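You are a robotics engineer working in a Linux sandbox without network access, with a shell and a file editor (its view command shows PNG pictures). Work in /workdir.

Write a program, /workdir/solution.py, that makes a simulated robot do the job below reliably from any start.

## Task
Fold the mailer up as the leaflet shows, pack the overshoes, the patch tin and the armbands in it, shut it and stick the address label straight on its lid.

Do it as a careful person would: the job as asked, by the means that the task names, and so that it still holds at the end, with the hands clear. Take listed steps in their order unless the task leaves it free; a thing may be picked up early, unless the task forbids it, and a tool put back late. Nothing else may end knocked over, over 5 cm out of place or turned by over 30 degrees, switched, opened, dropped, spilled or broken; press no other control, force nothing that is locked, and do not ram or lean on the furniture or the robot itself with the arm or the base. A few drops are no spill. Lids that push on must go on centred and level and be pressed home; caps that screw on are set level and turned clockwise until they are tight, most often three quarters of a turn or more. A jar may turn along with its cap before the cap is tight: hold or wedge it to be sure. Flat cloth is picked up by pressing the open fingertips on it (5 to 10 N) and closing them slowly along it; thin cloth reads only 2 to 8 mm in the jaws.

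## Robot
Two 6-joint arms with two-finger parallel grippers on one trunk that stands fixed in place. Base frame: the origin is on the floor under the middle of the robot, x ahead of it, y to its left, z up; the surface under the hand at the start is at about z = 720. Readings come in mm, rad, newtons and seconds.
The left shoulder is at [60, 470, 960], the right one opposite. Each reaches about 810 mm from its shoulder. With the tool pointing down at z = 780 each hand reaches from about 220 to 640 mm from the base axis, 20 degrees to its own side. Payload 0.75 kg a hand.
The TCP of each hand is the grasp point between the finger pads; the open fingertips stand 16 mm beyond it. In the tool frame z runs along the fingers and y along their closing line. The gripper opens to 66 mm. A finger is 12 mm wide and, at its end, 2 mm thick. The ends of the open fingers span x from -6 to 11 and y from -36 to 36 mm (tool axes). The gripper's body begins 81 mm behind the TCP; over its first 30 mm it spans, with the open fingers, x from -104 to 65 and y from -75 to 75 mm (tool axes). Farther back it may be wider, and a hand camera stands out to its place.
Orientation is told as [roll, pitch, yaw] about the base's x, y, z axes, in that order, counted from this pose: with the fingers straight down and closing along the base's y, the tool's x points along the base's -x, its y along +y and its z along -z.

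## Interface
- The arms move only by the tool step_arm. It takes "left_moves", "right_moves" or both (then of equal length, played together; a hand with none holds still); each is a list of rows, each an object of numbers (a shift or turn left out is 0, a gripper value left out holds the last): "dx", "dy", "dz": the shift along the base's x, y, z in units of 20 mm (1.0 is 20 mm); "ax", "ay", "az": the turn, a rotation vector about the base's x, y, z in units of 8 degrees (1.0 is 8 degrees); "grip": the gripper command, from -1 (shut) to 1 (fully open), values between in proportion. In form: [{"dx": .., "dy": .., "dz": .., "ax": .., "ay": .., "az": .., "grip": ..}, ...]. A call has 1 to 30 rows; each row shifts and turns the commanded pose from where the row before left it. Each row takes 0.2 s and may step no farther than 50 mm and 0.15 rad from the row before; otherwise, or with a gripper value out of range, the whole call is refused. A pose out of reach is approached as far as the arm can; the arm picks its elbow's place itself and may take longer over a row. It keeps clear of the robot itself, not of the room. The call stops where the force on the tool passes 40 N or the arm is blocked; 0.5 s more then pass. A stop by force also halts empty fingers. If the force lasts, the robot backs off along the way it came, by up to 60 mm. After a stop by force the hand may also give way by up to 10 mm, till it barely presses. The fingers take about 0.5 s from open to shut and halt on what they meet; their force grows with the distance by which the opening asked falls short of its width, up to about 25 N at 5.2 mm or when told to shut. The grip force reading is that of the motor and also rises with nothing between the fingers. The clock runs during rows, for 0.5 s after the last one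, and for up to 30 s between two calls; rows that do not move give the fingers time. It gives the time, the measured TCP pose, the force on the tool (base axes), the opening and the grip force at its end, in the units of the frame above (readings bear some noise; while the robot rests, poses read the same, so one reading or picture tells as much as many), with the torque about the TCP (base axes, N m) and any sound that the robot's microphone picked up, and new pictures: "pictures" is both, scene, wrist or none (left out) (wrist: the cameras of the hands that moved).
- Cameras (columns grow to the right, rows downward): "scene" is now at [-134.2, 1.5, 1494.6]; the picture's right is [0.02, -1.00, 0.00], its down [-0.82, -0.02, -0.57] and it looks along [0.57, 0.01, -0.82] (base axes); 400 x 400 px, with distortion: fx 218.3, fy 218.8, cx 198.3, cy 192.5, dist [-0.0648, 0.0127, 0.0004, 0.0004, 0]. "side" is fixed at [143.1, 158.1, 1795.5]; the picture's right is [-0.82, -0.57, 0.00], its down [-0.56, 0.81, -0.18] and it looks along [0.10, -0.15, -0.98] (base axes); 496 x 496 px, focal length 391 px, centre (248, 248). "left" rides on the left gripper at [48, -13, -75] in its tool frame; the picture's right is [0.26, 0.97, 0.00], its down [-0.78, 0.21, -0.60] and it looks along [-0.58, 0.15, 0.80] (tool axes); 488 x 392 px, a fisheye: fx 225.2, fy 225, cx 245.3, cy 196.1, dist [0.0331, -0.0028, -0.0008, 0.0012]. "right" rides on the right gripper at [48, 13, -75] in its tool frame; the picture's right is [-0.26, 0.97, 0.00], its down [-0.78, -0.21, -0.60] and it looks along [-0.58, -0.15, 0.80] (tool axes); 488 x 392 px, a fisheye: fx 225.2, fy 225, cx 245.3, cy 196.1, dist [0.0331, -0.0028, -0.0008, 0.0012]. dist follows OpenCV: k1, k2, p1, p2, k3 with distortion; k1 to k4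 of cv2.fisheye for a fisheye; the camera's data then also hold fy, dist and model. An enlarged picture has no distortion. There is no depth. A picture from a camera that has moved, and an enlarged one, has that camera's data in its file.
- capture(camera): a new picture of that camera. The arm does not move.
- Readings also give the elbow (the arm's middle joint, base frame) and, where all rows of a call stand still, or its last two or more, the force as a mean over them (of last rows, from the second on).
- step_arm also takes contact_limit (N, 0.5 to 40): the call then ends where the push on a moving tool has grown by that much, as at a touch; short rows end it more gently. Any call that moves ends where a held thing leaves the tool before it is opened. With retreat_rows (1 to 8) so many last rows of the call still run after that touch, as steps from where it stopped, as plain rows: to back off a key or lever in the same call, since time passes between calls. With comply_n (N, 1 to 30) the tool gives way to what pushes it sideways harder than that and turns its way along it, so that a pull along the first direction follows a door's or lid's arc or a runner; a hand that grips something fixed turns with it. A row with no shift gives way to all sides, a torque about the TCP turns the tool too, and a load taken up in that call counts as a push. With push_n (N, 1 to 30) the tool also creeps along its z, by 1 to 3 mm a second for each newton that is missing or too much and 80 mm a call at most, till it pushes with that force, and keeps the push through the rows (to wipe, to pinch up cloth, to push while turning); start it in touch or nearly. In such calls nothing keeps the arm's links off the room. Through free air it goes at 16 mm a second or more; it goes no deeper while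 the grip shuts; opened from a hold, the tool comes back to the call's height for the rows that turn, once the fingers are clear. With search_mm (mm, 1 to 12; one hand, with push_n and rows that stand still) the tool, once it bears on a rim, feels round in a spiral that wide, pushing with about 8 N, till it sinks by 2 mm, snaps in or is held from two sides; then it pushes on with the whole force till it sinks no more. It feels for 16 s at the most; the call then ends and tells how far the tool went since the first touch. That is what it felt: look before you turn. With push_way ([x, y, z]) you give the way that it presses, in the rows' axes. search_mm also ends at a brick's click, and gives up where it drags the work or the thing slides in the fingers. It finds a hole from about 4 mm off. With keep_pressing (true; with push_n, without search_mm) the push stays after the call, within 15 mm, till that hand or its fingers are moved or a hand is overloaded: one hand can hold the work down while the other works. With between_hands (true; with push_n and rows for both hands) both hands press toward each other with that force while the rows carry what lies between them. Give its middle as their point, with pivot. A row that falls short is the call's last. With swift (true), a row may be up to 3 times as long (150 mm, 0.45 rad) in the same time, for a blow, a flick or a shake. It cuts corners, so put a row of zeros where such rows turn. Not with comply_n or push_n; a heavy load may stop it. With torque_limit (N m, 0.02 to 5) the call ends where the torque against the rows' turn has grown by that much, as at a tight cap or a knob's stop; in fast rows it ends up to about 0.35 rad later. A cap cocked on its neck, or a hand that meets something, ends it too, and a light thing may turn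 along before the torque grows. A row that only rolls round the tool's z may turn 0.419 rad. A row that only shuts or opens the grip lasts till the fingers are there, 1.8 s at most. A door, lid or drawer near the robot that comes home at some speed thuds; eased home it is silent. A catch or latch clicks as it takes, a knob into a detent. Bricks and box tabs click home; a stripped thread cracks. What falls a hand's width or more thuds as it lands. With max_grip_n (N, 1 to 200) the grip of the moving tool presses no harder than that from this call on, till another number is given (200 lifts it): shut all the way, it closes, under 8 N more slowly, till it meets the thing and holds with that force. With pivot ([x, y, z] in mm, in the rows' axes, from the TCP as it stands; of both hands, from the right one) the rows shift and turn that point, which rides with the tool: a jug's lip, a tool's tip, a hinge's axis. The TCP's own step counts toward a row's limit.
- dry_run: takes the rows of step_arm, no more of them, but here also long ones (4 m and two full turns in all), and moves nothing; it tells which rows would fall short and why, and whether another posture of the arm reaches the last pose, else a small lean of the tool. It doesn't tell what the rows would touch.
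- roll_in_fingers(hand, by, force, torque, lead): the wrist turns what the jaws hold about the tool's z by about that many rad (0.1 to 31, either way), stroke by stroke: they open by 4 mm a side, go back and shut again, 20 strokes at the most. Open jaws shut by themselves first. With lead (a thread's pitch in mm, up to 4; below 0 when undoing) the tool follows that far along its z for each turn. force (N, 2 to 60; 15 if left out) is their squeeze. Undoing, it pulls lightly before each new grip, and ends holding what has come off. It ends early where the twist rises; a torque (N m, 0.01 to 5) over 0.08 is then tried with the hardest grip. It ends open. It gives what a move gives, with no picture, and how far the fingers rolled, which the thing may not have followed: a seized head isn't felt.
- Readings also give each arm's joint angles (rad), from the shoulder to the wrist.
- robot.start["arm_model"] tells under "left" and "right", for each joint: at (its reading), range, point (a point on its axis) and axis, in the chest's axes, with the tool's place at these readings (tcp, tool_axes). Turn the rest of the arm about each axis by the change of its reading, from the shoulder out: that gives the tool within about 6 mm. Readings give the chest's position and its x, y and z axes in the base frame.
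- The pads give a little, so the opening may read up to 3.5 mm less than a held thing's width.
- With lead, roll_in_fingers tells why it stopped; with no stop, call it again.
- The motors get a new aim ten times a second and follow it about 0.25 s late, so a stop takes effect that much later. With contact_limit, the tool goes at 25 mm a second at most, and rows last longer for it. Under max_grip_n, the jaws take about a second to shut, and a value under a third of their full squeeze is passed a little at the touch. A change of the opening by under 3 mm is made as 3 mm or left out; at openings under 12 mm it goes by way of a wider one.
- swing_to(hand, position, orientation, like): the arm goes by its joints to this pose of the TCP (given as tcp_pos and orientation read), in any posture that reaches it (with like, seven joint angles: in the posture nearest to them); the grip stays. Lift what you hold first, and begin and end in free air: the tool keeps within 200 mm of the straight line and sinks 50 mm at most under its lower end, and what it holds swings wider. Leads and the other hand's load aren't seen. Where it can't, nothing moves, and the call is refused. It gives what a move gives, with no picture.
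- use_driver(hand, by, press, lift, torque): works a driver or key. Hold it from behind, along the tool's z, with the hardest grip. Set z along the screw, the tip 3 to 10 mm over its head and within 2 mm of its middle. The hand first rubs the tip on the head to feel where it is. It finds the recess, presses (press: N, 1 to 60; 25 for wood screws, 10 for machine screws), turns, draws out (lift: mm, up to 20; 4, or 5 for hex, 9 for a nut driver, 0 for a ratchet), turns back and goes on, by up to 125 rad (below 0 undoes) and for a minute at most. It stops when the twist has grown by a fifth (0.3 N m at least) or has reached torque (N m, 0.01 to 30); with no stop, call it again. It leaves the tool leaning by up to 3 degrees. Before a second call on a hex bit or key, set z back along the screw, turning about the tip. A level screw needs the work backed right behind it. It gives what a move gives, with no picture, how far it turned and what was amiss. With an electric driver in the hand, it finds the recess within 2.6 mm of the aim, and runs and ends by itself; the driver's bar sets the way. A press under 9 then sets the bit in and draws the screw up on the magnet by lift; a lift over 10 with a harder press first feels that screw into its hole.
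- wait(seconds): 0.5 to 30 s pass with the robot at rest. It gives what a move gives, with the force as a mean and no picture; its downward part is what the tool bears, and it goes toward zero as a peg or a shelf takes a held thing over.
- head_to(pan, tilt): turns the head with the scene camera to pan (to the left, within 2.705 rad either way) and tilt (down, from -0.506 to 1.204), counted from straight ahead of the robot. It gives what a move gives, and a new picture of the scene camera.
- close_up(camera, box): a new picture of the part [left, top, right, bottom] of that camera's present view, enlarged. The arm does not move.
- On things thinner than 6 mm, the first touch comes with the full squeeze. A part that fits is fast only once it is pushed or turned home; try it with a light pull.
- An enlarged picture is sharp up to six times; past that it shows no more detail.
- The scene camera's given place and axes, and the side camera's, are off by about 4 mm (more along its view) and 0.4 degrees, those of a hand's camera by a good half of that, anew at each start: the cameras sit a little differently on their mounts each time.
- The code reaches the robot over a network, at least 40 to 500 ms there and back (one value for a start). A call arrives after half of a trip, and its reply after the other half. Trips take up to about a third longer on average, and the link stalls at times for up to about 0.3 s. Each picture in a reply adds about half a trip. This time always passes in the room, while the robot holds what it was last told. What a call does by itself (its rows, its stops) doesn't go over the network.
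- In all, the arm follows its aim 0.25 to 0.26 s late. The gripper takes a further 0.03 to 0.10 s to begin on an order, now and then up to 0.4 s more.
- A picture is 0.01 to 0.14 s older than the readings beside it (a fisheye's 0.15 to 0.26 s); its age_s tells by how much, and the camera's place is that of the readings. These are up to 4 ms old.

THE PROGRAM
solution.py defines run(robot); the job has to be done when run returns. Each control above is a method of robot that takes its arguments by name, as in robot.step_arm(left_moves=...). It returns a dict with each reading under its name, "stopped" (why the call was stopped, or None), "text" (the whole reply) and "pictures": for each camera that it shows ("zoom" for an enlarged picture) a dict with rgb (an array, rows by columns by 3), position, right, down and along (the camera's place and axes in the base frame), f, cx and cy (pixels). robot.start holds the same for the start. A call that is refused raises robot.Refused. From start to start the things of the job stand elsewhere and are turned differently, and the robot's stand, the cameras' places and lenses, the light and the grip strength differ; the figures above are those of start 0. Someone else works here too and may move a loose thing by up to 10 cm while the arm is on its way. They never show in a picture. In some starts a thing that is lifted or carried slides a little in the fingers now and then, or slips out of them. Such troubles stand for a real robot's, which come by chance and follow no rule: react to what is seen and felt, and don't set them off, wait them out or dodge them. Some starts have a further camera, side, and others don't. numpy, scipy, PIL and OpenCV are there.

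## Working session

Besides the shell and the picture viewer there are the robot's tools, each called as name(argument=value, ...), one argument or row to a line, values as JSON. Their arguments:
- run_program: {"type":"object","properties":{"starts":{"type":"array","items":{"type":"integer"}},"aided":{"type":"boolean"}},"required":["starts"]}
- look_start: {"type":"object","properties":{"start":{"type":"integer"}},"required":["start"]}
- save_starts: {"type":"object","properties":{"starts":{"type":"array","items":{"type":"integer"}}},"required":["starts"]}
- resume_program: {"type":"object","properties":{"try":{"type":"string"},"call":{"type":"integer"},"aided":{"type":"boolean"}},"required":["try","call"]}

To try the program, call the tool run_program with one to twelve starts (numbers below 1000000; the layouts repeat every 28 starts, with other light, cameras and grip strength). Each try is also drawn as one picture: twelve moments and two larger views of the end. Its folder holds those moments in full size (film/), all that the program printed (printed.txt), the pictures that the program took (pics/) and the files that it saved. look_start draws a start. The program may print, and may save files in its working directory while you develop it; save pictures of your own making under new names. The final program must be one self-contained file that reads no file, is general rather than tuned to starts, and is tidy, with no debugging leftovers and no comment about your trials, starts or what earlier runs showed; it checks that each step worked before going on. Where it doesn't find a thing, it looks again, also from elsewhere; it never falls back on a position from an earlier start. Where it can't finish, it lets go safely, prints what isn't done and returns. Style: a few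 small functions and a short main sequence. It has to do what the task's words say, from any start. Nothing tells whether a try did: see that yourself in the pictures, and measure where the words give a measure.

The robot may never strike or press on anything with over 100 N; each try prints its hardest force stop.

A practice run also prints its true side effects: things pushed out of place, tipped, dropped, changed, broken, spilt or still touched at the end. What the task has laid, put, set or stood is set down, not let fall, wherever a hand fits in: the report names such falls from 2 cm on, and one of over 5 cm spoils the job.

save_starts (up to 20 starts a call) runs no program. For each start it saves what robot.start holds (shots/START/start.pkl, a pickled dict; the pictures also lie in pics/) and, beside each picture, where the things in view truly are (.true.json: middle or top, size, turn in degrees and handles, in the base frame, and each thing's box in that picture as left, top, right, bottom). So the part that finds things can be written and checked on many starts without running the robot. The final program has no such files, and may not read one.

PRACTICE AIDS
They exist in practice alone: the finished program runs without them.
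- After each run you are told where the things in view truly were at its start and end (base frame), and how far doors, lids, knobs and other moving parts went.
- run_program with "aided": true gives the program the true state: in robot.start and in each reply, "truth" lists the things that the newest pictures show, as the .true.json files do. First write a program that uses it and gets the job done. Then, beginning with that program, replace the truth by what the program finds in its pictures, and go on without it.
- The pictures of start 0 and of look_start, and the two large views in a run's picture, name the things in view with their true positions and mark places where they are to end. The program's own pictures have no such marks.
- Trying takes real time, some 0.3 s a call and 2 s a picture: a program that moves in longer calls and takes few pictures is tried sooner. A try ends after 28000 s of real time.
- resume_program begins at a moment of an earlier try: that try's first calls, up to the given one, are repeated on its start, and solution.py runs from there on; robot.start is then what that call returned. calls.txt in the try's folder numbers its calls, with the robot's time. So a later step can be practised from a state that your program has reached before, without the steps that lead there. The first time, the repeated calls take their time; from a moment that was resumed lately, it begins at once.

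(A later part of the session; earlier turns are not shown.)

run_program(
  starts=[140,141,142,143,144,146,147,148,149,150,151,185],
)

```text
start 140: the program ran to its end; ended at 1201 s after 614 calls; force stops 0; side effects: none; picture: runs/107_start140/film.png
truly, at the start (base frame, mm): mailer middle [258.0, 1.0, 721.0], turned -108.0 degrees; overshoes middle [443.0, 278.0, 737.0], turned -86.0 degrees; mailer inside top [262.0, 0.0, 723.0], turned -108.0 degrees; patch tin middle [421.0, 375.0, 737.0], turned -170.0 degrees; armbands middle [418.0, 454.0, 737.0], turned -165.0 degrees; address label middle [341.0, -360.0, 795.0], turned -108.0 degrees; small order board middle [428.0, 361.0, 724.0], turned -170.0 degrees; mailer left inner wall middle [318.0, 186.0, 721.0], turned to 0.0 degrees (shut 90.0, open 0.0); mailer left wall top middle [308.0, 153.0, 721.0], turned to 0.0 degrees (shut 90.0, open 0.0); mailer back wall middle [339.0, -25.0, 721.0], turned to -0.0 degrees (shut 90.0, open 0.0); mailer right back ear middle [303.0, -133.0, 721.0], turned to 0.0 degrees (shut 90.0, open 0.0); mailer left outer wall middle [297.0, 120.0, 721.0], turned to -0.0 degrees (shut 90.0, open 0.0); mailer right outer wall middle [219.0, -117.0, 721.0], turned to -0.0 degrees (shut 90.0, open 0.0); mailer right wall top middle [208.0, -150.0, 721.0], turned to 0.0 degrees (shut 90.0, open 0.0); mailer lid middle [419.0, -51.0, 721.0], turned to -0.0 degrees (shut 90.0, open 0.0); mailer front wall middle [177.0, 28.0, 721.0], turned to -0.0 degrees (shut 90.0, open 0.0)
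truly, at the end (base frame, mm): mailer middle [383.0, 12.0, 721.0], turned -94.0 degrees; overshoes middle [385.0, -14.0, 731.0], turned -8.0 degrees; patch tin middle [386.0, -20.0, 748.0], turned 126.0 degrees; armbands middle [387.0, 47.0, 731.0], turned -3.0 degrees; address label middle [387.0, -10.0, 784.0], turned -94.0 degrees; label feeder middle [382.0, -373.0, 757.0], turned -108.0 degrees; small order board middle [428.0, 361.0, 724.0], turned -170.0 degrees
truly, parts that move: mailer left inner wall turns from 90 (shut) to 0 (open) degrees: 0 at the start, 0 to 110.6 on the way, 99.1 at the end; mailer left wall top turns from 90 (shut) to 0 (open) degrees: 0 at the start, 0 to 91.7 on the way, 80.2 at the end; mailer back wall turns from 90 (shut) to 0 (open) degrees: -0 at the start, -0 to 143.4 on the way, 91.1 at the end; mailer right back ear turns from 90 (shut) to 0 (open) degrees: 0 at the start, -4.7 to 152.6 on the way, 89.5 at the end; mailer left outer wall turns from 90 (shut) to 0 (open) degrees: -0 at the start, -0.1 to 94.8 on the way, 89.6 at the end; mailer right outer wall turns from 90 (shut) to 0 (open) degrees: -0 at the start, -0 to 90.8 on the way, 89.6 at the end; mailer right wall top turns from 90 (shut) to 0 (open) degrees: 0 at the start, 0 to 99.3 on the way, 83 at the end; mailer lid turns from 90 (shut) to 0 (open) degrees: -0 at the start, -3.3 to 91.5 on the way, 91.5 at the end
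The mailer is folded, packed, shut and labelled.

start 141: the program ran to its end; ended at 1188 s after 617 calls; force stops 0; side effects: none; picture: runs/107_start141/film.png
truly, at the start (base frame, mm): mailer middle [307.0, 70.0, 721.0], turned -112.0 degrees; overshoes middle [426.0, 524.0, 737.0], turned 160.0 degrees; mailer inside top [311.0, 68.0, 723.0], turned -112.0 degrees; patch tin middle [525.0, 505.0, 737.0], turned 76.0 degrees; armbands middle [598.0, 477.0, 737.0], turned 81.0 degrees; address label middle [452.0, -229.0, 795.0], turned -79.0 degrees; mailer front wall middle [228.0, 102.0, 721.0], turned to 0.0 degrees (shut 90.0, open 0.0); mailer right outer wall middle [260.0, -46.0, 721.0], turned to -0.0 degrees (shut 90.0, open 0.0); mailer back wall middle [386.0, 37.0, 721.0], turned to -0.0 degrees (shut 90.0, open 0.0); mailer right front ear middle [186.0, -4.0, 721.0], turned to -0.0 degrees (shut 90.0, open 0.0); mailer right back ear middle [342.0, -67.0, 721.0], turned to 0.0 degrees (shut 90.0, open 0.0); mailer right wall top middle [247.0, -78.0, 721.0], turned to 0.0 degrees (shut 90.0, open 0.0); mailer right inner wall middle [234.0, -110.0, 721.0], turned to 0.0 degrees (shut 90.0, open 0.0); mailer left outer wall middle [354.0, 185.0, 721.0], turned to -0.0 degrees (shut 90.0, open 0.0); mailer left front ear middle [272.0, 207.0, 721.0], turned to -0.0 degrees (shut 90.0, open 0.0); mailer left back ear middle [428.0, 143.0, 721.0], turned to 0.0 degrees (shut 90.0, open 0.0)
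truly, at the end (base frame, mm): mailer middle [386.0, 29.0, 721.0], turned -91.0 degrees; overshoes middle [391.0, 1.0, 731.0], turned -5.0 degrees; mailer inside top [390.0, 29.0, 723.0], turned -91.0 degrees; patch tin middle [398.0, 0.0, 748.0], turned 46.0 degrees; armbands middle [393.0, 62.0, 731.0], turned 0.0 degrees; address label middle [390.0, 8.0, 784.0], turned -91.0 degrees; small order board middle [509.0, 504.0, 724.0], turned 76.0 degrees
truly, parts that move: mailer front wall turns from 90 (shut) to 0 (open) degrees: 0 at the start, 0 to 89.8 on the way, 89.4 at the end; mailer right outer wall turns from 90 (shut) to 0 (open) degrees: -0 at the start, -0 to 90.5 on the way, 89.6 at the end; mailer back wall turns from 90 (shut) to 0 (open) degrees: -0 at the start, -0 to 143.6 on the way, 91 at the end; mailer right front ear turns from 90 (shut) to 0 (open) degrees: -0 at the start, -0.6 to 159.2 on the way, 89.5 at the end; mailer right back ear turns from 90 (shut) to 0 (open) degrees: 0 at the start, -4.6 to 152.4 on the way, 89.5 at the end; mailer right wall top turns from 90 (shut) to 0 (open) degrees: 0 at the start, -0.1 to 99.5 on the way, 84.7 at the end; mailer right inner wall turns from 90 (shut) to 0 (open) degrees: 0 at the start, -0.1 to 106 on the way, 94.6 at the end; mailer left outer wall turns from 90 (shut) to 0 (open) degrees: -0 at the start, -0 to 92.8 on the way, 89.6 at the end
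The mailer is folded, packed, shut and labelled.

start 142: the program ran to its end; ended at 1236 s after 597 calls; force stops 0; side effects: none; picture: runs/107_start142/film.png
truly, at the start (base frame, mm): mailer middle [314.0, -65.0, 721.0], turned -97.0 degrees; overshoes middle [429.0, 435.0, 737.0], turned 122.0 degrees; mailer inside top [318.0, -65.0, 723.0], turned -97.0 degrees; patch tin middle [494.0, 359.0, 737.0], turned 38.0 degrees; armbands middle [534.0, 291.0, 737.0], turned 43.0 degrees; address label middle [397.0, -398.0, 795.0], turned -89.0 degrees; mailer back wall middle [399.0, -75.0, 721.0], turned to -0.0 degrees (shut 90.0, open 0.0); mailer lid middle [482.0, -85.0, 721.0], turned to -0.0 degrees (shut 90.0, open 0.0); mailer right back ear middle [384.0, -188.0, 721.0], turned to 0.0 degrees (shut 90.0, open 0.0); mailer right lid wing middle [470.0, -189.0, 721.0], turned to 0.0 degrees (shut 90.0, open 0.0); mailer left back ear middle [411.0, 38.0, 721.0], turned to 0.0 degrees (shut 90.0, open 0.0); mailer right outer wall middle [299.0, -189.0, 721.0], turned to -0.0 degrees (shut 90.0, open 0.0); mailer left lid wing middle [495.0, 19.0, 721.0], turned to 0.0 degrees (shut 90.0, open 0.0); mailer tuck flap middle [562.0, -95.0, 721.0], turned to -0.0 degrees (shut 90.0, open 0.0); mailer right wall top middle [295.0, -223.0, 721.0], turned to 0.0 degrees (shut 90.0, open 0.0); mailer left outer wall middle [329.0, 60.0, 721.0], turned to -0.0 degrees (shut 90.0, open 0.0)
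truly, at the end (base frame, mm): mailer middle [384.0, 11.0, 721.0], turned -93.0 degrees; overshoes middle [387.0, -16.0, 731.0], turned -3.0 degrees; mailer inside top [388.0, 11.0, 723.0], turned -93.0 degrees; patch tin middle [388.0, -18.0, 748.0], turned 5.0 degrees; armbands middle [385.0, 46.0, 731.0], turned -2.0 degrees; address label middle [385.0, -8.0, 784.0], turned -94.0 degrees; label feeder middle [439.0, -397.0, 757.0], turned -89.0 degrees; small order board middle [481.0, 368.0, 724.0], turned 38.0 degrees
truly, parts that move: mailer back wall turns from 90 (shut) to 0 (open) degrees: -0 at the start, -0 to 144.8 on the way, 91.1 at the end; mailer lid turns from 90 (shut) to 0 (open) degrees: -0 at the start, -3.2 to 91.5 on the way, 91.4 at the end; mailer right back ear turns from 90 (shut) to 0 (open) degrees: 0 at the start, -7.6 to 150.8 on the way, 89.5 at the end; mailer right lid wing turns from 90 (shut) to 0 (open) degrees: 0 at the start, 0 to 155.2 on the way, 90.4 at the end; mailer left back ear turns from 90 (shut) to 0 (open) degrees: 0 at the start, -19.4 to 150.3 on the way, 89.5 at the end; mailer right outer wall turns from 90 (shut) to 0 (open) degrees: -0 at the start, -0 to 90.7 on the way, 89.6 at the end; mailer left lid wing turns from 90 (shut) to 0 (open) degrees: 0 at the start, -18.8 to 154.3 on the way, 89.9 at the end; mailer tuck flap turns from 90 (shut) to 0 (open) degrees: -0 at the start, -0 to 129.4 on the way, 88.1 at the end
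The mailer is folded, packed, shut and labelled.

start 143: the program ran to its end; ended at 1239 s after 613 calls; force stops 0; side effects: none; picture: runs/107_start143/film.png
truly, at the start (base frame, mm): mailer middle [294.0, -15.0, 721.0], turned -81.0 degrees; overshoes middle [373.0, 239.0, 737.0], turned -134.0 degrees; mailer inside top [298.0, -15.0, 723.0], turned -81.0 degrees; patch tin middle [430.0, 321.0, 737.0], turned 142.0 degrees; armbands middle [486.0, 377.0, 737.0], turned 147.0 degrees; address label middle [346.0, -404.0, 795.0], turned -125.0 degrees; mailer right outer wall middle [315.0, -139.0, 721.0], turned to -0.0 degrees (shut 90.0, open 0.0); mailer right back ear middle [396.0, -114.0, 721.0], turned to 0.0 degrees (shut 90.0, open 0.0); mailer right wall top middle [320.0, -173.0, 721.0], turned to 0.0 degrees (shut 90.0, open 0.0); mailer right inner wall middle [326.0, -207.0, 721.0], turned to 0.0 degrees (shut 90.0, open 0.0); mailer back wall middle [379.0, -1.0, 721.0], turned to -0.0 degrees (shut 90.0, open 0.0); mailer right front ear middle [230.0, -141.0, 721.0], turned to -0.0 degrees (shut 90.0, open 0.0); small order board middle [425.0, 306.0, 724.0], turned 142.0 degrees; mailer right lid wing middle [479.0, -91.0, 721.0], turned to 0.0 degrees (shut 90.0, open 0.0); mailer front wall middle [210.0, -29.0, 721.0], turned to -0.0 degrees (shut 90.0, open 0.0); mailer lid middle [461.0, 12.0, 721.0], turned to -0.0 degrees (shut 90.0, open 0.0)
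truly, at the end (base frame, mm): mailer middle [388.0, 13.0, 721.0], turned -89.0 degrees; overshoes middle [393.0, -15.0, 731.0], turned 1.0 degrees; mailer inside top [392.0, 13.0, 723.0], turned -89.0 degrees; patch tin middle [393.0, -14.0, 748.0], turned 113.0 degrees; armbands middle [391.0, 46.0, 731.0], turned 0.0 degrees; address label middle [392.0, -8.0, 784.0], turned -90.0 degrees; label feeder middle [382.0, -428.0, 757.0], turned -125.0 degrees; small order board middle [425.0, 306.0, 724.0], turned 142.0 degrees
truly, parts that move: mailer right outer wall turns from 90 (shut) to 0 (open) degrees: -0 at the start, -1.2 to 90.7 on the way, 89.6 at the end; mailer right back ear turns from 90 (shut) to 0 (open) degrees: 0 at the start, -5.4 to 149.5 on the way, 89.5 at the end; mailer right wall top turns from 90 (shut) to 0 (open) degrees: 0 at the start, 0 to 99.3 on the way, 81.3 at the end; mailer right inner wall turns from 90 (shut) to 0 (open) degrees: 0 at the start, 0 to 109.8 on the way, 97.9 at the end; mailer back wall turns from 90 (shut) to 0 (open) degrees: -0 at the start, -0 to 144.1 on the way, 91 at the end; mailer right front ear turns from 90 (shut) to 0 (open) degrees: -0 at the start, -0 to 162.9 on the way, 89.5 at the end; mailer right lid wing turns from 90 (shut) to 0 (open) degrees: 0 at the start, -0.6 to 156.5 on the way, 91.3 at the end; mailer front wall turns from 90 (shut) to 0 (open) degrees: -0 at the start, -0 to 90 on the way, 89.4 at the end
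The mailer is folded, packed, shut and labelled.

start 144: the program ran to its end; ended at 1190 s after 632 calls; force stops 0; side effects: none; picture: runs/107_start144/film.png
truly, at the start (base frame, mm): mailer middle [330.0, 117.0, 721.0], turned -96.0 degrees; overshoes middle [556.0, 453.0, 737.0], turned -11.0 degrees; mailer inside top [334.0, 116.0, 723.0], turned -96.0 degrees; patch tin middle [456.0, 456.0, 737.0], turned -95.0 degrees; armbands middle [379.0, 473.0, 737.0], turned -90.0 degrees; address label middle [324.0, -282.0, 795.0], turned -102.0 degrees; mailer right front ear middle [234.0, 13.0, 721.0], turned to -0.0 degrees (shut 90.0, open 0.0); mailer right outer wall middle [316.0, -7.0, 721.0], turned to -0.0 degrees (shut 90.0, open 0.0); mailer front wall middle [245.0, 126.0, 721.0], turned to 0.0 degrees (shut 90.0, open 0.0); mailer right wall top middle [312.0, -42.0, 721.0], turned to 0.0 degrees (shut 90.0, open 0.0); mailer right inner wall middle [308.0, -76.0, 721.0], turned to 0.0 degrees (shut 90.0, open 0.0); mailer right back ear middle [401.0, -6.0, 721.0], turned to 0.0 degrees (shut 90.0, open 0.0); mailer back wall middle [415.0, 107.0, 721.0], turned to -0.0 degrees (shut 90.0, open 0.0); mailer left front ear middle [259.0, 239.0, 721.0], turned to -0.0 degrees (shut 90.0, open 0.0); mailer left inner wall middle [352.0, 310.0, 721.0], turned to 0.0 degrees (shut 90.0, open 0.0); mailer left outer wall middle [344.0, 241.0, 721.0], turned to -0.0 degrees (shut 90.0, open 0.0)
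truly, at the end (base frame, mm): mailer middle [389.0, 9.0, 721.0], turned -89.0 degrees; overshoes middle [394.0, -16.0, 731.0], turned -179.0 degrees; mailer inside top [393.0, 9.0, 723.0], turned -89.0 degrees; patch tin middle [392.0, -22.0, 748.0], turned -119.0 degrees; armbands middle [391.0, 41.0, 731.0], turned -179.0 degrees; address label middle [393.0, -12.0, 784.0], turned -89.0 degrees; small order board middle [471.0, 460.0, 724.0], turned -95.0 degrees; label feeder middle [366.0, -291.0, 757.0], turned -102.0 degrees
truly, parts that move: mailer right front ear turns from 90 (shut) to 0 (open) degrees: -0 at the start, -1.3 to 161 on the way, 89.5 at the end; mailer right outer wall turns from 90 (shut) to 0 (open) degrees: -0 at the start, -0 to 90.5 on the way, 89.6 at the end; mailer front wall turns from 90 (shut) to 0 (open) degrees: 0 at the start, 0 to 89.8 on the way, 89.3 at the end; mailer right wall top turns from 90 (shut) to 0 (open) degrees: 0 at the start, 0 to 99.4 on the way, 80.8 at the end; mailer right inner wall turns from 90 (shut) to 0 (open) degrees: 0 at the start, -0.1 to 100 on the way, 98.4 at the end; mailer right back ear turns from 90 (shut) to 0 (open) degrees: 0 at the start, -7.4 to 152.5 on the way, 89.5 at the end; mailer back wall turns from 90 (shut) to 0 (open) degrees: -0 at the start, -0 to 144.7 on the way, 91.1 at the end; mailer left front ear turns from 90 (shut) to 0 (open) degrees: -0 at the start, -0 to 157.8 on the way, 89.5 at the end
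Trying to pack the patch tin: the arm was stopped: stopped in row 7 (left hand): the held thing left the tool; the commanded pose is now the measured one.
The mailer is folded, packed, shut and labelled.

start 146: the program ran to its end; ended at 1322 s after 629 calls; force stops 0; side effects: none; picture: runs/107_start146/film.png
truly, at the start (base frame, mm): mailer middle [319.0, 95.0, 721.0], turned -63.0 degrees; overshoes middle [386.0, 594.0, 737.0], turned 98.0 degrees; mailer inside top [323.0, 97.0, 723.0], turned -63.0 degrees; patch tin middle [416.0, 498.0, 737.0], turned 14.0 degrees; armbands middle [425.0, 420.0, 737.0], turned 19.0 degrees; address label middle [348.0, -239.0, 795.0], turned -82.0 degrees; mailer front wall middle [244.0, 56.0, 721.0], turned to 0.0 degrees (shut 90.0, open 0.0); mailer right front ear middle [296.0, -45.0, 721.0], turned to -0.0 degrees (shut 90.0, open 0.0); mailer right outer wall middle [376.0, -16.0, 721.0], turned to -0.0 degrees (shut 90.0, open 0.0); mailer right wall top middle [392.0, -47.0, 721.0], turned to 0.0 degrees (shut 90.0, open 0.0); mailer back wall middle [396.0, 134.0, 721.0], turned to -0.0 degrees (shut 90.0, open 0.0); mailer right inner wall middle [408.0, -78.0, 721.0], turned to 0.0 degrees (shut 90.0, open 0.0); mailer right back ear middle [446.0, 32.0, 721.0], turned to 0.0 degrees (shut 90.0, open 0.0); mailer left front ear middle [193.0, 158.0, 721.0], turned to -0.0 degrees (shut 90.0, open 0.0); small order board middle [407.0, 511.0, 724.0], turned 14.0 degrees; mailer left outer wall middle [262.0, 206.0, 721.0], turned to -0.0 degrees (shut 90.0, open 0.0)
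truly, at the end (base frame, mm): mailer middle [380.0, 46.0, 721.0], turned -92.0 degrees; overshoes middle [387.0, 15.0, 731.0], turned -4.0 degrees; patch tin middle [382.0, 16.0, 748.0], turned -46.0 degrees; armbands middle [383.0, 81.0, 731.0], turned 179.0 degrees; address label middle [381.0, 24.0, 784.0], turned -91.0 degrees; small order board middle [408.0, 507.0, 724.0], turned 15.0 degrees; label feeder middle [391.0, -234.0, 757.0], turned -82.0 degrees
truly, parts that move: mailer front wall turns from 90 (shut) to 0 (open) degrees: 0 at the start, 0 to 90 on the way, 89.4 at the end; mailer right front ear turns from 90 (shut) to 0 (open) degrees: -0 at the start, -3.6 to 164.2 on the way, 89.5 at the end; mailer right outer wall turns from 90 (shut) to 0 (open) degrees: -0 at the start, -0 to 90.6 on the way, 89.6 at the end; mailer right wall top turns from 90 (shut) to 0 (open) degrees: 0 at the start, 0 to 99.3 on the way, 81.1 at the end; mailer back wall turns from 90 (shut) to 0 (open) degrees: -0 at the start, -0 to 144.6 on the way, 91 at the end; mailer right inner wall turns from 90 (shut) to 0 (open) degrees: 0 at the start, -0.1 to 100.1 on the way, 98.2 at the end; mailer right back ear turns from 90 (shut) to 0 (open) degrees: 0 at the start, -7.2 to 150.9 on the way, 89.5 at the end; mailer left front ear turns from 90 (shut) to 0 (open) degrees: -0 at the start, -0 to 158.1 on the way, 89.5 at the end
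Trying to pack the overshoes: the arm was stopped: stopped in row 13 (left hand): the held thing left the tool; the commanded pose is now the measured one.
The mailer is folded, packed, shut and labelled.

start 147: the program ran to its end; ended at 1196 s after 606 calls; force stops 0; side effects: none; picture: runs/107_start147/film.png
truly, at the start (base frame, mm): mailer middle [360.0, 132.0, 721.0], turned -77.0 degrees; overshoes middle [592.0, 469.0, 737.0], turned -24.0 degrees; mailer inside top [364.0, 133.0, 723.0], turned -77.0 degrees; patch tin middle [495.0, 495.0, 737.0], turned -108.0 degrees; armbands middle [424.0, 528.0, 737.0], turned -103.0 degrees; address label middle [379.0, -217.0, 795.0], turned -87.0 degrees; mailer right front ear middle [305.0, 2.0, 721.0], turned to -0.0 degrees (shut 90.0, open 0.0); mailer front wall middle [277.0, 112.0, 721.0], turned to 0.0 degrees (shut 90.0, open 0.0); mailer right outer wall middle [389.0, 10.0, 721.0], turned to -0.0 degrees (shut 90.0, open 0.0); mailer right wall top middle [397.0, -24.0, 721.0], turned to 0.0 degrees (shut 90.0, open 0.0); mailer right inner wall middle [405.0, -57.0, 721.0], turned to 0.0 degrees (shut 90.0, open 0.0); mailer right back ear middle [469.0, 41.0, 721.0], turned to 0.0 degrees (shut 90.0, open 0.0); mailer back wall middle [444.0, 152.0, 721.0], turned to -0.0 degrees (shut 90.0, open 0.0); mailer left front ear middle [252.0, 223.0, 721.0], turned to -0.0 degrees (shut 90.0, open 0.0); label feeder middle [421.0, -214.0, 757.0], turned -87.0 degrees; mailer left outer wall middle [331.0, 253.0, 721.0], turned to -0.0 degrees (shut 90.0, open 0.0)
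truly, at the end (base frame, mm): mailer middle [378.0, 70.0, 721.0], turned -90.0 degrees; overshoes middle [384.0, 44.0, 731.0], turned 0.0 degrees; patch tin middle [384.0, 42.0, 748.0], turned -137.0 degrees; armbands middle [384.0, 100.0, 731.0], turned 179.0 degrees; address label middle [382.0, 49.0, 784.0], turned -90.0 degrees; small order board middle [511.0, 495.0, 724.0], turned -108.0 degrees; label feeder middle [421.0, -214.0, 757.0], turned -88.0 degrees; mailer left wall top middle [378.0, 160.0, 785.0], turned to 83.6 degrees (shut 90.0, open 0.0)
truly, parts that move: mailer right front ear turns from 90 (shut) to 0 (open) degrees: -0 at the start, -0 to 161.5 on the way, 89.5 at the end; mailer front wall turns from 90 (shut) to 0 (open) degrees: 0 at the start, 0 to 90 on the way, 89.3 at the end; mailer right outer wall turns from 90 (shut) to 0 (open) degrees: -0 at the start, -0 to 91 on the way, 89.6 at the end; mailer right wall top turns from 90 (shut) to 0 (open) degrees: 0 at the start, 0 to 99.2 on the way, 81.8 at the end; mailer right inner wall turns from 90 (shut) to 0 (open) degrees: 0 at the start, -2.1 to 99.2 on the way, 97.4 at the end; mailer right back ear turns from 90 (shut) to 0 (open) degrees: 0 at the start, -8.7 to 149.9 on the way, 89.5 at the end; mailer back wall turns from 90 (shut) to 0 (open) degrees: -0 at the start, -0 to 145.5 on the way, 91.1 at the end; mailer left front ear turns from 90 (shut) to 0 (open) degrees: -0 at the start, -0 to 161.6 on the way, 89.5 at the end
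The mailer is folded, packed, shut and labelled.

start 148: the program ran to its end; ended at 1236 s after 634 calls; force stops 0; side effects: none; picture: runs/107_start148/film.png
truly, at the start (base frame, mm): mailer middle [328.0, 90.0, 721.0], turned -106.0 degrees; overshoes middle [546.0, 366.0, 737.0], turned -43.0 degrees; mailer inside top [332.0, 89.0, 723.0], turned -106.0 degrees; patch tin middle [463.0, 422.0, 737.0], turned -127.0 degrees; armbands middle [407.0, 477.0, 737.0], turned -122.0 degrees; address label middle [374.0, -312.0, 795.0], turned -109.0 degrees; mailer right outer wall middle [293.0, -30.0, 721.0], turned to -0.0 degrees (shut 90.0, open 0.0); mailer right wall top middle [283.0, -64.0, 721.0], turned to 0.0 degrees (shut 90.0, open 0.0); mailer right front ear middle [215.0, 5.0, 721.0], turned to -0.0 degrees (shut 90.0, open 0.0); mailer right back ear middle [377.0, -43.0, 721.0], turned to 0.0 degrees (shut 90.0, open 0.0); mailer right inner wall middle [273.0, -96.0, 721.0], turned to 0.0 degrees (shut 90.0, open 0.0); mailer front wall middle [247.0, 114.0, 721.0], turned to 0.0 degrees (shut 90.0, open 0.0); mailer back wall middle [410.0, 65.0, 721.0], turned to -0.0 degrees (shut 90.0, open 0.0); mailer right lid wing middle [461.0, -59.0, 721.0], turned to 0.0 degrees (shut 90.0, open 0.0); mailer lid middle [491.0, 42.0, 721.0], turned to -0.0 degrees (shut 90.0, open 0.0); mailer left outer wall middle [364.0, 210.0, 721.0], turned to -0.0 degrees (shut 90.0, open 0.0)
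truly, at the end (base frame, mm): mailer middle [388.0, 9.0, 721.0], turned -90.0 degrees; overshoes middle [391.0, -20.0, 731.0], turned -11.0 degrees; mailer inside top [392.0, 9.0, 723.0], turned -90.0 degrees; patch tin middle [396.0, -19.0, 748.0], turned -158.0 degrees; address label middle [392.0, -11.0, 784.0], turned -90.0 degrees; label feeder middle [414.0, -325.0, 757.0], turned -109.0 degrees; small order board middle [478.0, 417.0, 724.0], turned -127.0 degrees
truly, parts that move: mailer right outer wall turns from 90 (shut) to 0 (open) degrees: -0 at the start, -0 to 90.5 on the way, 89.6 at the end; mailer right wall top turns from 90 (shut) to 0 (open) degrees: 0 at the start, 0 to 99.3 on the way, 80.4 at the end; mailer right front ear turns from 90 (shut) to 0 (open) degrees: -0 at the start, -0.8 to 161.5 on the way, 89.5 at the end; mailer right back ear turns from 90 (shut) to 0 (open) degrees: 0 at the start, -7.6 to 153.1 on the way, 89.5 at the end; mailer right inner wall turns from 90 (shut) to 0 (open) degrees: 0 at the start, -0.1 to 110 on the way, 98.8 at the end; mailer front wall turns from 90 (shut) to 0 (open) degrees: 0 at the start, 0 to 91.4 on the way, 89.3 at the end; mailer back wall turns from 90 (shut) to 0 (open) degrees: -0 at the start, -0.1 to 145 on the way, 91.1 at the end; mailer right lid wing turns from 90 (shut) to 0 (open) degrees: 0 at the start, 0 to 152.1 on the way, 89.1 at the end
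The mailer is folded, packed, shut and labelled.

start 149: the program ran to its end; ended at 1260 s after 599 calls; force stops 0; side effects: none; picture: runs/107_start149/film.png
truly, at the start (base frame, mm): mailer middle [333.0, 29.0, 721.0], turned -91.0 degrees; overshoes middle [394.0, 490.0, 737.0], turned 93.0 degrees; mailer inside top [337.0, 29.0, 723.0], turned -91.0 degrees; patch tin middle [415.0, 392.0, 737.0], turned 9.0 degrees; armbands middle [418.0, 314.0, 737.0], turned 14.0 degrees; address label middle [368.0, -263.0, 795.0], turned -118.0 degrees; mailer front wall middle [247.0, 30.0, 721.0], turned to 0.0 degrees (shut 90.0, open 0.0); mailer right front ear middle [247.0, -83.0, 721.0], turned to -0.0 degrees (shut 90.0, open 0.0); mailer right outer wall middle [331.0, -96.0, 721.0], turned to -0.0 degrees (shut 90.0, open 0.0); mailer back wall middle [418.0, 29.0, 721.0], turned to -0.0 degrees (shut 90.0, open 0.0); mailer left front ear middle [250.0, 144.0, 721.0], turned to -0.0 degrees (shut 90.0, open 0.0); mailer right wall top middle [331.0, -130.0, 721.0], turned to 0.0 degrees (shut 90.0, open 0.0); mailer left outer wall middle [334.0, 154.0, 721.0], turned to -0.0 degrees (shut 90.0, open 0.0); mailer right back ear middle [416.0, -85.0, 721.0], turned to 0.0 degrees (shut 90.0, open 0.0); mailer right inner wall middle [331.0, -165.0, 721.0], turned to 0.0 degrees (shut 90.0, open 0.0); mailer left wall top middle [334.0, 189.0, 721.0], turned to 0.0 degrees (shut 90.0, open 0.0)
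truly, at the end (base frame, mm): mailer middle [389.0, 11.0, 721.0], turned -90.0 degrees; overshoes middle [396.0, -14.0, 731.0], turned -2.0 degrees; mailer inside top [393.0, 11.0, 723.0], turned -90.0 degrees; patch tin middle [396.0, -18.0, 748.0], turned -50.0 degrees; armbands middle [394.0, 42.0, 731.0], turned 2.0 degrees; address label middle [397.0, -8.0, 784.0], turned -90.0 degrees; small order board middle [408.0, 406.0, 724.0], turned 9.0 degrees; label feeder middle [406.0, -284.0, 757.0], turned -118.0 degrees
truly, parts that move: mailer front wall turns from 90 (shut) to 0 (open) degrees: 0 at the start, 0 to 89.8 on the way, 89.3 at the end; mailer right front ear turns from 90 (shut) to 0 (open) degrees: -0 at the start, -1.2 to 161.7 on the way, 89.5 at the end; mailer right outer wall turns from 90 (shut) to 0 (open) degrees: -0 at the start, -0 to 90.9 on the way, 89.6 at the end; mailer back wall turns from 90 (shut) to 0 (open) degrees: -0 at the start, -0 to 145 on the way, 91.1 at the end; mailer left front ear turns from 90 (shut) to 0 (open) degrees: -0 at the start, -0 to 155.5 on the way, 89.5 at the end; mailer right wall top turns from 90 (shut) to 0 (open) degrees: 0 at the start, -0.1 to 99.4 on the way, 81.9 at the end; mailer left outer wall turns from 90 (shut) to 0 (open) degrees: -0 at the start, -0 to 96 on the way, 89.6 at the end; mailer right back ear turns from 90 (shut) to 0 (open) degrees: 0 at the start, -7.4 to 149.9 on the way, 89.5 at the end
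The mailer is folded, packed, shut and labelled.

start 150: the program ran to its end; ended at 1353 s after 615 calls; force stops 0; side effects: none; picture: runs/107_start150/film.png
truly, at the start (base frame, mm): mailer middle [272.0, -42.0, 721.0], turned -80.0 degrees; overshoes middle [510.0, 415.0, 737.0], turned 54.0 degrees; mailer inside top [276.0, -41.0, 723.0], turned -80.0 degrees; patch tin middle [465.0, 326.0, 737.0], turned -30.0 degrees; armbands middle [417.0, 263.0, 737.0], turned -25.0 degrees; address label middle [370.0, -368.0, 795.0], turned -74.0 degrees; small order board middle [468.0, 341.0, 724.0], turned -30.0 degrees; mailer right outer wall middle [294.0, -165.0, 721.0], turned to -0.0 degrees (shut 90.0, open 0.0); mailer front wall middle [188.0, -57.0, 721.0], turned to 0.0 degrees (shut 90.0, open 0.0); mailer back wall middle [357.0, -27.0, 721.0], turned to -0.0 degrees (shut 90.0, open 0.0); mailer right front ear middle [209.0, -169.0, 721.0], turned to -0.0 degrees (shut 90.0, open 0.0); mailer right back ear middle [375.0, -139.0, 721.0], turned to 0.0 degrees (shut 90.0, open 0.0); mailer right wall top middle [300.0, -199.0, 721.0], turned to 0.0 degrees (shut 90.0, open 0.0); mailer right inner wall middle [306.0, -233.0, 721.0], turned to 0.0 degrees (shut 90.0, open 0.0); mailer left outer wall middle [250.0, 81.0, 721.0], turned to -0.0 degrees (shut 90.0, open 0.0); mailer left front ear middle [170.0, 55.0, 721.0], turned to -0.0 degrees (shut 90.0, open 0.0)
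truly, at the end (base frame, mm): mailer middle [391.0, 9.0, 721.0], turned -93.0 degrees; overshoes middle [395.0, -15.0, 731.0], turned -3.0 degrees; mailer inside top [395.0, 9.0, 723.0], turned -93.0 degrees; patch tin middle [399.0, -18.0, 748.0], turned -32.0 degrees; armbands middle [395.0, 45.0, 731.0], turned 177.0 degrees; address label middle [394.0, -12.0, 784.0], turned -93.0 degrees; label feeder middle [411.0, -356.0, 757.0], turned -74.0 degrees; small order board middle [468.0, 341.0, 724.0], turned -30.0 degrees
truly, parts that move: mailer right outer wall turns from 90 (shut) to 0 (open) degrees: -0 at the start, -0 to 90.5 on the way, 89.6 at the end; mailer front wall turns from 90 (shut) to 0 (open) degrees: 0 at the start, 0 to 90.2 on the way, 89.4 at the end; mailer back wall turns from 90 (shut) to 0 (open) degrees: -0 at the start, -0.1 to 145.9 on the way, 91.1 at the end; mailer right front ear turns from 90 (shut) to 0 (open) degrees: -0 at the start, -0 to 163.2 on the way, 89.5 at the end; mailer right back ear turns from 90 (shut) to 0 (open) degrees: 0 at the start, -9.2 to 153.4 on the way, 89.5 at the end; mailer right wall top turns from 90 (shut) to 0 (open) degrees: 0 at the start, 0 to 99.3 on the way, 85.2 at the end; mailer right inner wall turns from 90 (shut) to 0 (open) degrees: 0 at the start, -0.1 to 101.6 on the way, 94.1 at the end; mailer left outer wall turns from 90 (shut) to 0 (open) degrees: -0 at the start, -0.8 to 91.1 on the way, 89.6 at the end
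Trying to pack the armbands: the hand does not see the armbands.
The mailer is folded, packed, shut and labelled.

start 151: the program ran to its end; ended at 1212 s after 594 calls; force stops 0; side effects: none; picture: runs/107_start151/film.png
truly, at the start (base frame, mm): mailer middle [282.0, 44.0, 721.0], turned -62.0 degrees; overshoes middle [368.0, 354.0, 737.0], turned -172.0 degrees; mailer inside top [286.0, 46.0, 723.0], turned -62.0 degrees; patch tin middle [464.0, 383.0, 737.0], turned 104.0 degrees; armbands middle [543.0, 391.0, 737.0], turned 109.0 degrees; address label middle [412.0, -313.0, 795.0], turned -61.0 degrees; small order board middle [451.0, 374.0, 724.0], turned 104.0 degrees; mailer left lid wing middle [383.0, 217.0, 721.0], turned to 0.0 degrees (shut 90.0, open 0.0); mailer right outer wall middle [341.0, -66.0, 721.0], turned to -0.0 degrees (shut 90.0, open 0.0); mailer right front ear middle [261.0, -96.0, 721.0], turned to -0.0 degrees (shut 90.0, open 0.0); mailer front wall middle [207.0, 4.0, 721.0], turned to 0.0 degrees (shut 90.0, open 0.0); mailer right wall top middle [357.0, -97.0, 721.0], turned to 0.0 degrees (shut 90.0, open 0.0); mailer left back ear middle [303.0, 184.0, 721.0], turned to 0.0 degrees (shut 90.0, open 0.0); mailer right back ear middle [410.0, -17.0, 721.0], turned to 0.0 degrees (shut 90.0, open 0.0); mailer right inner wall middle [373.0, -127.0, 721.0], turned to 0.0 degrees (shut 90.0, open 0.0); mailer tuck flap middle [503.0, 161.0, 721.0], turned to -0.0 degrees (shut 90.0, open 0.0)
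truly, at the end (base frame, mm): mailer middle [385.0, 11.0, 721.0], turned -91.0 degrees; overshoes middle [387.0, -15.0, 731.0], turned -1.0 degrees; patch tin middle [389.0, -22.0, 748.0], turned 71.0 degrees; armbands middle [389.0, 44.0, 731.0], turned -1.0 degrees; address label middle [390.0, -7.0, 784.0], turned -91.0 degrees; small order board middle [451.0, 374.0, 724.0], turned 104.0 degrees; label feeder middle [450.0, -293.0, 757.0], turned -61.0 degrees
truly, parts that move: mailer left lid wing turns from 90 (shut) to 0 (open) degrees: 0 at the start, -19.6 to 154.8 on the way, 90.1 at the end; mailer right outer wall turns from 90 (shut) to 0 (open) degrees: -0 at the start, -0 to 90.5 on the way, 89.6 at the end; mailer right front ear turns from 90 (shut) to 0 (open) degrees: -0 at the start, -0 to 159.8 on the way, 89.5 at the end; mailer front wall turns from 90 (shut) to 0 (open) degrees: 0 at the start, 0 to 90.1 on the way, 89.4 at the end; mailer right wall top turns from 90 (shut) to 0 (open) degrees: 0 at the start, 0 to 99.4 on the way, 83.6 at the end; mailer left back ear turns from 90 (shut) to 0 (open) degrees: 0 at the start, -16.4 to 151.9 on the way, 89.5 at the end; mailer right back ear turns from 90 (shut) to 0 (open) degrees: 0 at the start, -5 to 149.7 on the way, 89.5 at the end; mailer right inner wall turns from 90 (shut) to 0 (open) degrees: 0 at the start, -0.1 to 98.2 on the way, 95.7 at the end
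The mailer is folded, packed, shut and labelled.

start 185: the program ran to its end; ended at 1171 s after 603 calls; force stops 0; side effects: none; picture: runs/107_start185/film.png
truly, at the start (base frame, mm): mailer middle [283.0, 107.0, 721.0], turned -68.0 degrees; overshoes middle [519.0, 462.0, 737.0], turned -37.0 degrees; mailer inside top [287.0, 108.0, 723.0], turned -68.0 degrees; patch tin middle [431.0, 510.0, 737.0], turned -121.0 degrees; armbands middle [369.0, 560.0, 737.0], turned -116.0 degrees; address label middle [376.0, -264.0, 795.0], turned -73.0 degrees; mailer right outer wall middle [330.0, -9.0, 721.0], turned to -0.0 degrees (shut 90.0, open 0.0); mailer right front ear middle [248.0, -30.0, 721.0], turned to -0.0 degrees (shut 90.0, open 0.0); mailer front wall middle [204.0, 75.0, 721.0], turned to 0.0 degrees (shut 90.0, open 0.0); mailer right wall top middle [343.0, -42.0, 721.0], turned to 0.0 degrees (shut 90.0, open 0.0); mailer right back ear middle [404.0, 33.0, 721.0], turned to 0.0 degrees (shut 90.0, open 0.0); mailer right inner wall middle [356.0, -73.0, 721.0], turned to 0.0 degrees (shut 90.0, open 0.0); mailer back wall middle [363.0, 139.0, 721.0], turned to -0.0 degrees (shut 90.0, open 0.0); small order board middle [446.0, 507.0, 724.0], turned -121.0 degrees; mailer left front ear middle [163.0, 181.0, 721.0], turned to -0.0 degrees (shut 90.0, open 0.0); mailer left outer wall middle [237.0, 223.0, 721.0], turned to -0.0 degrees (shut 90.0, open 0.0)
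truly, at the end (base frame, mm): mailer middle [388.0, 34.0, 721.0], turned -91.0 degrees; overshoes middle [390.0, 11.0, 731.0], turned 179.0 degrees; mailer inside top [392.0, 34.0, 723.0], turned -91.0 degrees; patch tin middle [391.0, 7.0, 748.0], turned 177.0 degrees; armbands middle [389.0, 69.0, 731.0], turned -3.0 degrees; address label middle [392.0, 14.0, 784.0], turned -91.0 degrees; small order board middle [446.0, 507.0, 724.0], turned -121.0 degrees; label feeder middle [417.0, -251.0, 757.0], turned -73.0 degrees
truly, parts that move: mailer right outer wall turns from 90 (shut) to 0 (open) degrees: -0 at the start, -0.1 to 90.6 on the way, 89.6 at the end; mailer right front ear turns from 90 (shut) to 0 (open) degrees: -0 at the start, -0 to 162.5 on the way, 89.5 at the end; mailer front wall turns from 90 (shut) to 0 (open) degrees: 0 at the start, 0 to 91.7 on the way, 89.3 at the end; mailer right wall top turns from 90 (shut) to 0 (open) degrees: 0 at the start, 0 to 99.3 on the way, 81.8 at the end; mailer right back ear turns from 90 (shut) to 0 (open) degrees: 0 at the start, -7.7 to 147.6 on the way, 89.5 at the end; mailer right inner wall turns from 90 (shut) to 0 (open) degrees: 0 at the start, -0.1 to 110.1 on the way, 97.5 at the end; mailer back wall turns from 90 (shut) to 0 (open) degrees: -0 at the start, -0 to 144.7 on the way, 91 at the end; mailer left front ear turns from 90 (shut) to 0 (open) degrees: -0 at the start, -0 to 162.8 on the way, 89.5 at the end
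The mailer is folded, packed, shut and labelled.
```

```bash
cd /workdir && cp -r src /tmp/src_107; for s in 144 146 150 148; do echo "=== $s"; awk '/CHECKPOINT s6/,/CHECKPOINT s9/' runs/107_start$s/notes.txt | cut -c1-190; done; python3 tools/near.py 107
```

```text
=== 144
[343] CHECKPOINT s6
[345] SEE fetch_tray [393.  12. -90.] moved [0. 1. 0.] err  doubt 19 lid:0/ flap:-0/
[346] found overshoes [552. 452. 168.] 0.6
[351] at hand overshoes [-6.  2.  0.] 0.78
[354] grasp 168.1612773857768 [ 3.6 -0.5  0.3] 47.0
[358] SEE approach [393.  12. -90.] moved [-0.  0.  0.] err  doubt 20 lid:0/ flap:-1/
[365] at hand overshoes [ 4.  0. -4.] 0.64
[367] ('laid', np.float64(-1.903939070856782)) [-24.   -0.7   8. ] [-12.8  19.2   8.9] 46.9
[372] at hand overshoes [ 8. -2.  4.] 0.65
[372] lies [27.1  3.9] 94.2010653107766
[373] CHECKPOINT s7
[376] SEE fetch_tray [393.  12. -90.] moved [ 0. -0.  0.] err  doubt 20 lid:0/ flap:-1/
[377] found patch tin [456. 456.   0.] 0.79
[382] at hand patch tin [0. 0. 0.] 0.8
[385] grasp 60.0 [3.  0.8 2. ] 46.1
[386]   TEXT ['stopped in row 7 (left hand): the held thing left the tool; the commanded p']
[386] AGAIN pack:1729>pick:1681>send:242 the arm was stopped: stopped in row 7 (left hand): the held thing left the tool; the commanded pose is now the measured one
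[393] SEE attempt [393.  12. -90.] moved [ 0.  0. -0.] err  doubt 20 lid:0/ flap:-1/
[395] SEE fetch_tray [393.  12. -90.] moved [-0.  0. -0.] err  doubt 20 lid:0/ flap:-0/
[396] found patch tin [492. 442.   0.] 0.79
[402] at hand patch tin [ 2. -2.  0.] 0.8
[405] grasp 30.0 [ 4.3 -0.7  0.7] 46.1
[408] SEE approach [393.  12. -90.] moved [-0.  0. -0.] err  doubt 20 lid:0/ flap:-0/
[414] at hand patch tin [-2.  0.  0.] 0.59
[416] ('laid', np.float64(3.904143777572154)) [-28.7   2.9  25.2] [-2.2  4.6  9.4] 46.1
[421] at hand patch tin [12. -6.  0.] 0.79
[421] lies [34.3  3.4] 89.87809116719156
[422] CHECKPOINT s8
[425] SEE fetch_tray [393.  12. -90.] moved [ 0. -0.  0.] err  doubt 20 lid:0/ flap:0/
[426] found armbands [380. 472.  90.] 0.8
[431] at hand armbands [2. 0. 0.] 0.79
[436] grasp 89.26838876923621 [ 1.4  1.9 -3. ] 34.9
[439] SEE approach [393.  12. -90.] moved [-0.  0. -0.] err  doubt 19 lid:0/ flap:0/
[444] at hand armbands [ 0. -8. 22.] 0.5
[446] ('laid', np.float64(2.2236966681036963)) [31.8  1.9  6.4] [-6.7  8.7  5.8] 34.9
[451] at hand armbands [ 6. -2.  0.] 0.78
[451] lies [-29.    1.8] 90.22346575183278
[452] CHECKPOINT s9
=== 146
[342] CHECKPOINT s6
[344] SEE fetch_tray [390.  47. -91.] moved [ 1. -1. -0.] err  doubt 24 lid:-0/ flap:0/
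[345] found overshoes [384. 594. 102.] 0.64
[350] at hand overshoes [ 2. -4. -4.] 0.8
[353] grasp 97.25485151691113 [5.6 1.2 1.3] 46.7
[355]   TEXT ['stopped in row 13 (left hand): the held thing left the tool; the commanded ']
[355] AGAIN lay:1700>approach:1066>send:242 the arm was stopped: stopped in row 13 (left hand): the held thing left the tool; the commanded pose is now the measured one
[363] SEE attempt [390.  47. -91.] moved [-0. -0.  0.] err  doubt 22 lid:-0/ flap:0/
[365] SEE fetch_tray [390.  47. -91.] moved [ 0. -0. -0.] err  doubt 23 lid:-0/ flap:0/
[366] found overshoes [386. 346.  30.] 0.7
[371] at hand overshoes [ 0. -4. -4.] 0.8
[374] grasp 25.97482198398812 [ 5.7 -0.5  5.3] 49.2
[377] SEE approach [390.  47. -91.] moved [-0.  0. -0.] err  doubt 24 lid:-0/ flap:0/
[382] at hand overshoes [-4.  2. -4.] 0.6
[384] ('laid', np.float64(5.499734805774496)) [-26.6   7.7  12.7] [-10.2  14.4  11.8] 49.0
[389] at hand overshoes [12. -6. -4.] 0.6
[389] lies [31.2  5.4] 86.04379320009804
[390] CHECKPOINT s7
[393] SEE fetch_tray [390.  47. -91.] moved [ 0. -0.  0.] err  doubt 23 lid:-0/ flap:0/
[394] found patch tin [418. 496.   0.] 0.79
[399] at hand patch tin [2. 0. 0.] 0.79
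[402] grasp 60.0 [ 0.9 -0.  -0.2] 46.0
[405] SEE approach [390.  48. -91.] moved [ 0.  0. -0.] err  doubt 23 lid:-0/ flap:0/
[411] at hand patch tin [2. 2. 0.] 0.36
[413] ('laid', np.float64(0.003940779113005055)) [-28.    0.2  26.2] [-2.4  4.  10.7] 46.0
[418] at hand patch tin [ 6. -2.  0.] 0.8
[418] lies [31.9  1.2] 90.23661037683183
[419] CHECKPOINT s8
[422] SEE fetch_tray [390.  47. -91.] moved [-0. -0.  0.] err  doubt 23 lid:-0/ flap:-0/
[423] found armbands [428. 420.  18.] 0.79
[428] at hand armbands [0. 2. 0.] 0.79
[431] grasp 198.04279055579292 [ 3.5 -2.  -1.6] 34.7
[435] SEE approach [390.  47. -91.] moved [0. 0. 0.] err  doubt 23 lid:-0/ flap:0/
[440] at hand armbands [ 4. -6. 24.] 0.53
[442] ('laid', np.float64(-2.4739856034117755)) [31.8 -0.3 11.7] [-9.   9.9 13.7] 34.7
[447] at hand armbands [ 6. -4.  2.] 0.77
[447] lies [-29.3   2.4] 92.6884278966323
[448] CHECKPOINT s9
=== 150
[341] CHECKPOINT s6
[343] SEE fetch_tray [389.  10. -90.] moved [-2. -1.  0.] err  doubt 17 lid:0/ flap:0/
[344] found overshoes [504. 418.  54.] 0.76
[349] at hand overshoes [ 0. -2.  0.] 0.8
[353] grasp 53.711262473834935 [ 3.2 -0.2 -0.2] 46.9
[356] SEE approach [389.  10. -90.] moved [ 0.  0. -0.] err  doubt 15 lid:0/ flap:0/
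[361] at hand overshoes [0. 0. 0.] 0.64
[363] ('laid', np.float64(1.8783423059797448)) [-23.4   1.4   6.6] [-8.6 12.8  6.8] 46.9
[368] at hand overshoes [10.  0.  0.] 0.78
[368] lies [23.4  4. ] 89.91105048257104
[369] CHECKPOINT s7
[372] SEE fetch_tray [389.  10. -90.] moved [-0.  0.  0.] err  doubt 16 lid:0/ flap:0/
[373] found patch tin [460. 330.   0.] 0.78
[379] at hand patch tin [ 4. -2.  0.] 0.79
[383] grasp 0.0 [ 1.1 -0.5 -1.9] 46.0
[386] SEE approach [389.  10. -90.] moved [-0. -0. -0.] err  doubt 16 lid:0/ flap:0/
[391] at hand patch tin [-4.  0.  0.] 0.49
[393] ('laid', np.float64(6.7992400449976005)) [-25.9   5.5  21.8] [-7.3 11.1  6.6] 46.0
[398] at hand patch tin [14.  0.  0.] 0.79
[398] lies [28.5  6.7] 89.93663572120319
[399] CHECKPOINT s8
[402] SEE fetch_tray [389.  10. -90.] moved [0. 0. 0.] err  doubt 15 lid:0/ flap:0/
[403] found armbands [412. 266. 156.] 0.78
[408] at hand armbands [-30.  54. -10.] 0.0
[408] AGAIN pack:1729>pick:1665>good_at_hand:1217 the hand does not see the armbands
[413] SEE attempt [389.  10. -90.] moved [0. 0. 0.] err  doubt 15 lid:0/ flap:-0/
[415] SEE fetch_tray [389.  10. -90.] moved [-0. -0.  0.] err  doubt 15 lid:0/ flap:-0/
[416] found armbands [464. 348. 162.] 0.79
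[421] at hand armbands [-6. -2.  0.] 0.8
[424] grasp 162.09704170617124 [ 0.8 -1.5 -0.1] 34.8
[428] SEE approach [389.  10. -90.] moved [-0.  0. -0.] err  doubt 16 lid:0/ flap:0/
[433] at hand armbands [ 4. -8. 24.] 0.52
[435] ('laid', np.float64(-1.6430577935621464)) [34.1 -1.4  6.5] [-4.5  5.2  7.2] 34.8
[440] at hand armbands [8. 0. 0.] 0.75
[440] lies [-34.2   2.7] 90.23237196186986
[441] CHECKPOINT s9
=== 148
[362] CHECKPOINT s6
[364] SEE fetch_tray [392.   9. -90.] moved [-0. -0. -0.] err  doubt 18 lid:-0/ flap:2/
[365] found overshoes [546. 362. 144.] 0.67
[370] at hand overshoes [0. 4. 4.] 0.6
[373] grasp 327.9345357971052 [ 5.7 -1.1  2.2] 49.4
[377] SEE approach [392.   9. -90.] moved [ 0.  0. -0.] err  doubt 18 lid:-0/ flap:2/
[384] at hand overshoes [ -2.   0. -12.] 0.64
[386] ('laid', np.float64(3.490312422528797)) [-28.4   3.4   9.8] [-6.4  9.7  5.9] 49.3
[391] at hand overshoes [ 10.  -4. -12.] 0.76
[391] lies [31.9  2.4] 77.42028982913376
[392] CHECKPOINT s7
[395] SEE fetch_tray [392.   9. -90.] moved [-0. -0. -0.] err  doubt 17 lid:-0/ flap:1/
[396] found patch tin [464. 418.   0.] 0.78
[402] at hand patch tin [2. 0. 0.] 0.79
[407] grasp 30.0 [2.7 1.8 1.1] 46.2
[410] SEE approach [392.   9. -90.] moved [-0.  0.  0.] err  doubt 18 lid:-0/ flap:2/
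[417] at hand patch tin [-6. -2.  0.] 0.39
[419] ('laid', np.float64(7.651637722836125)) [-29.6   5.6  25.1] [ 3.7 -7.   8.4] 46.2
[424] at hand patch tin [18. -2.  0.] 0.71
[424] lies [31.   6.9] 90.13549045170832
[425] CHECKPOINT s8
[428] SEE fetch_tray [392.   9. -90.] moved [ 0. -0. -0.] err  doubt 18 lid:-0/ flap:2/
[429] found armbands [408. 472.  60.] 0.78
[434] at hand armbands [4. 0. 0.] 0.78
[437] grasp 59.9310698753072 [ 3.  -2.1  1. ] 34.9
[440] SEE approach [392.   9. -90.] moved [-0.  0. -0.] err  doubt 17 lid:-0/ flap:2/
[447] at hand armbands [  0. -12.  10.] 0.44
[449] ('laid', np.float64(2.2351235260409155)) [31.3  2.9  8. ] [-6.7 10.7  6.2] 34.9
[454] at hand armbands [8. 0. 0.] 0.77
[454] lies [-30.2   2.8] 90.06071698361015
[455] CHECKPOINT s9
107_start140 [ 382. -373. -108.] roll_side:L rail-R fish 4@270; roll_side:R rail-L fish 1@329; s13:R finger-feeder 4@532
107_start141 [ 489. -219.  -79.] fold_ear:R fish-feeder 0@185; roll_side:L rail-R fish 1@266; roll_side:R fish-L rail 6@268; roll_side:R rail-L fish 2@337; s13:R finger-feeder 2@533
107_start142 [ 441. -395.  -89.] roll_side:L rail-R fish 3@266; roll_side:R rail-L fish 2@324; s13:R finger-feeder 2@517
107_start143 [ 378. -427. -125.] raise_front_wall:L fish-R rail 6@172; roll_side:L rail-R fish 5@272; roll_side:R rail-L fish 1@326; roll_side:L fish-R rail 6@328; s13:R finger-feeder 1@530
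107_start144 [ 367. -289. -102.] roll_side:L rail-R fish 4@265; roll_side:R rail-L fish 2@325; s13:R finger-feeder 2@545
107_start146 [ 393. -227.  -82.] roll_side:L rail-R fish 4@258; roll_side:R rail-L fish 4@324; s13:R finger-feeder 1@546
107_start147 [ 426. -211.  -87.] fold_ear:R fish-feeder 3@176; roll_side:L rail-R fish 3@258; roll_side:R rail-L fish 4@318; s13:R finger-feeder 1@525
107_start148 [ 412. -326. -109.] roll_side:L rail-R fish 3@283; roll_side:R rail-L fish 1@343; s13:R finger-feeder 1@550
107_start149 [ 405. -280. -118.] roll_side:L rail-R fish 3@253; roll_side:R rail-L fish 2@314; s13:R finger-feeder 0@512
107_start150 [ 411. -350.  -74.] pry:R d405-L rail 1@91; pry:L rail-R d405 2@91; fold_ear:R fish-feeder 5@188; roll_side:L rail-R fish 3@267; roll_side:R rail-L fish 0@322; s13:R finger-feeder 3@536
107_start151 [ 448. -292.  -61.] fold_ear:R fish-feeder -4@176; roll_side:L rail-R fish 4@255; roll_side:R rail-L fish 2@313; s13:R finger-feeder 1@508
107_start185 [ 418. -248.  -73.] fold_ear:R fish-feeder 6@176; roll_side:L rail-R fish 4@255; roll_side:R rail-L fish 4@316; s13:R finger-feeder 1@520
```

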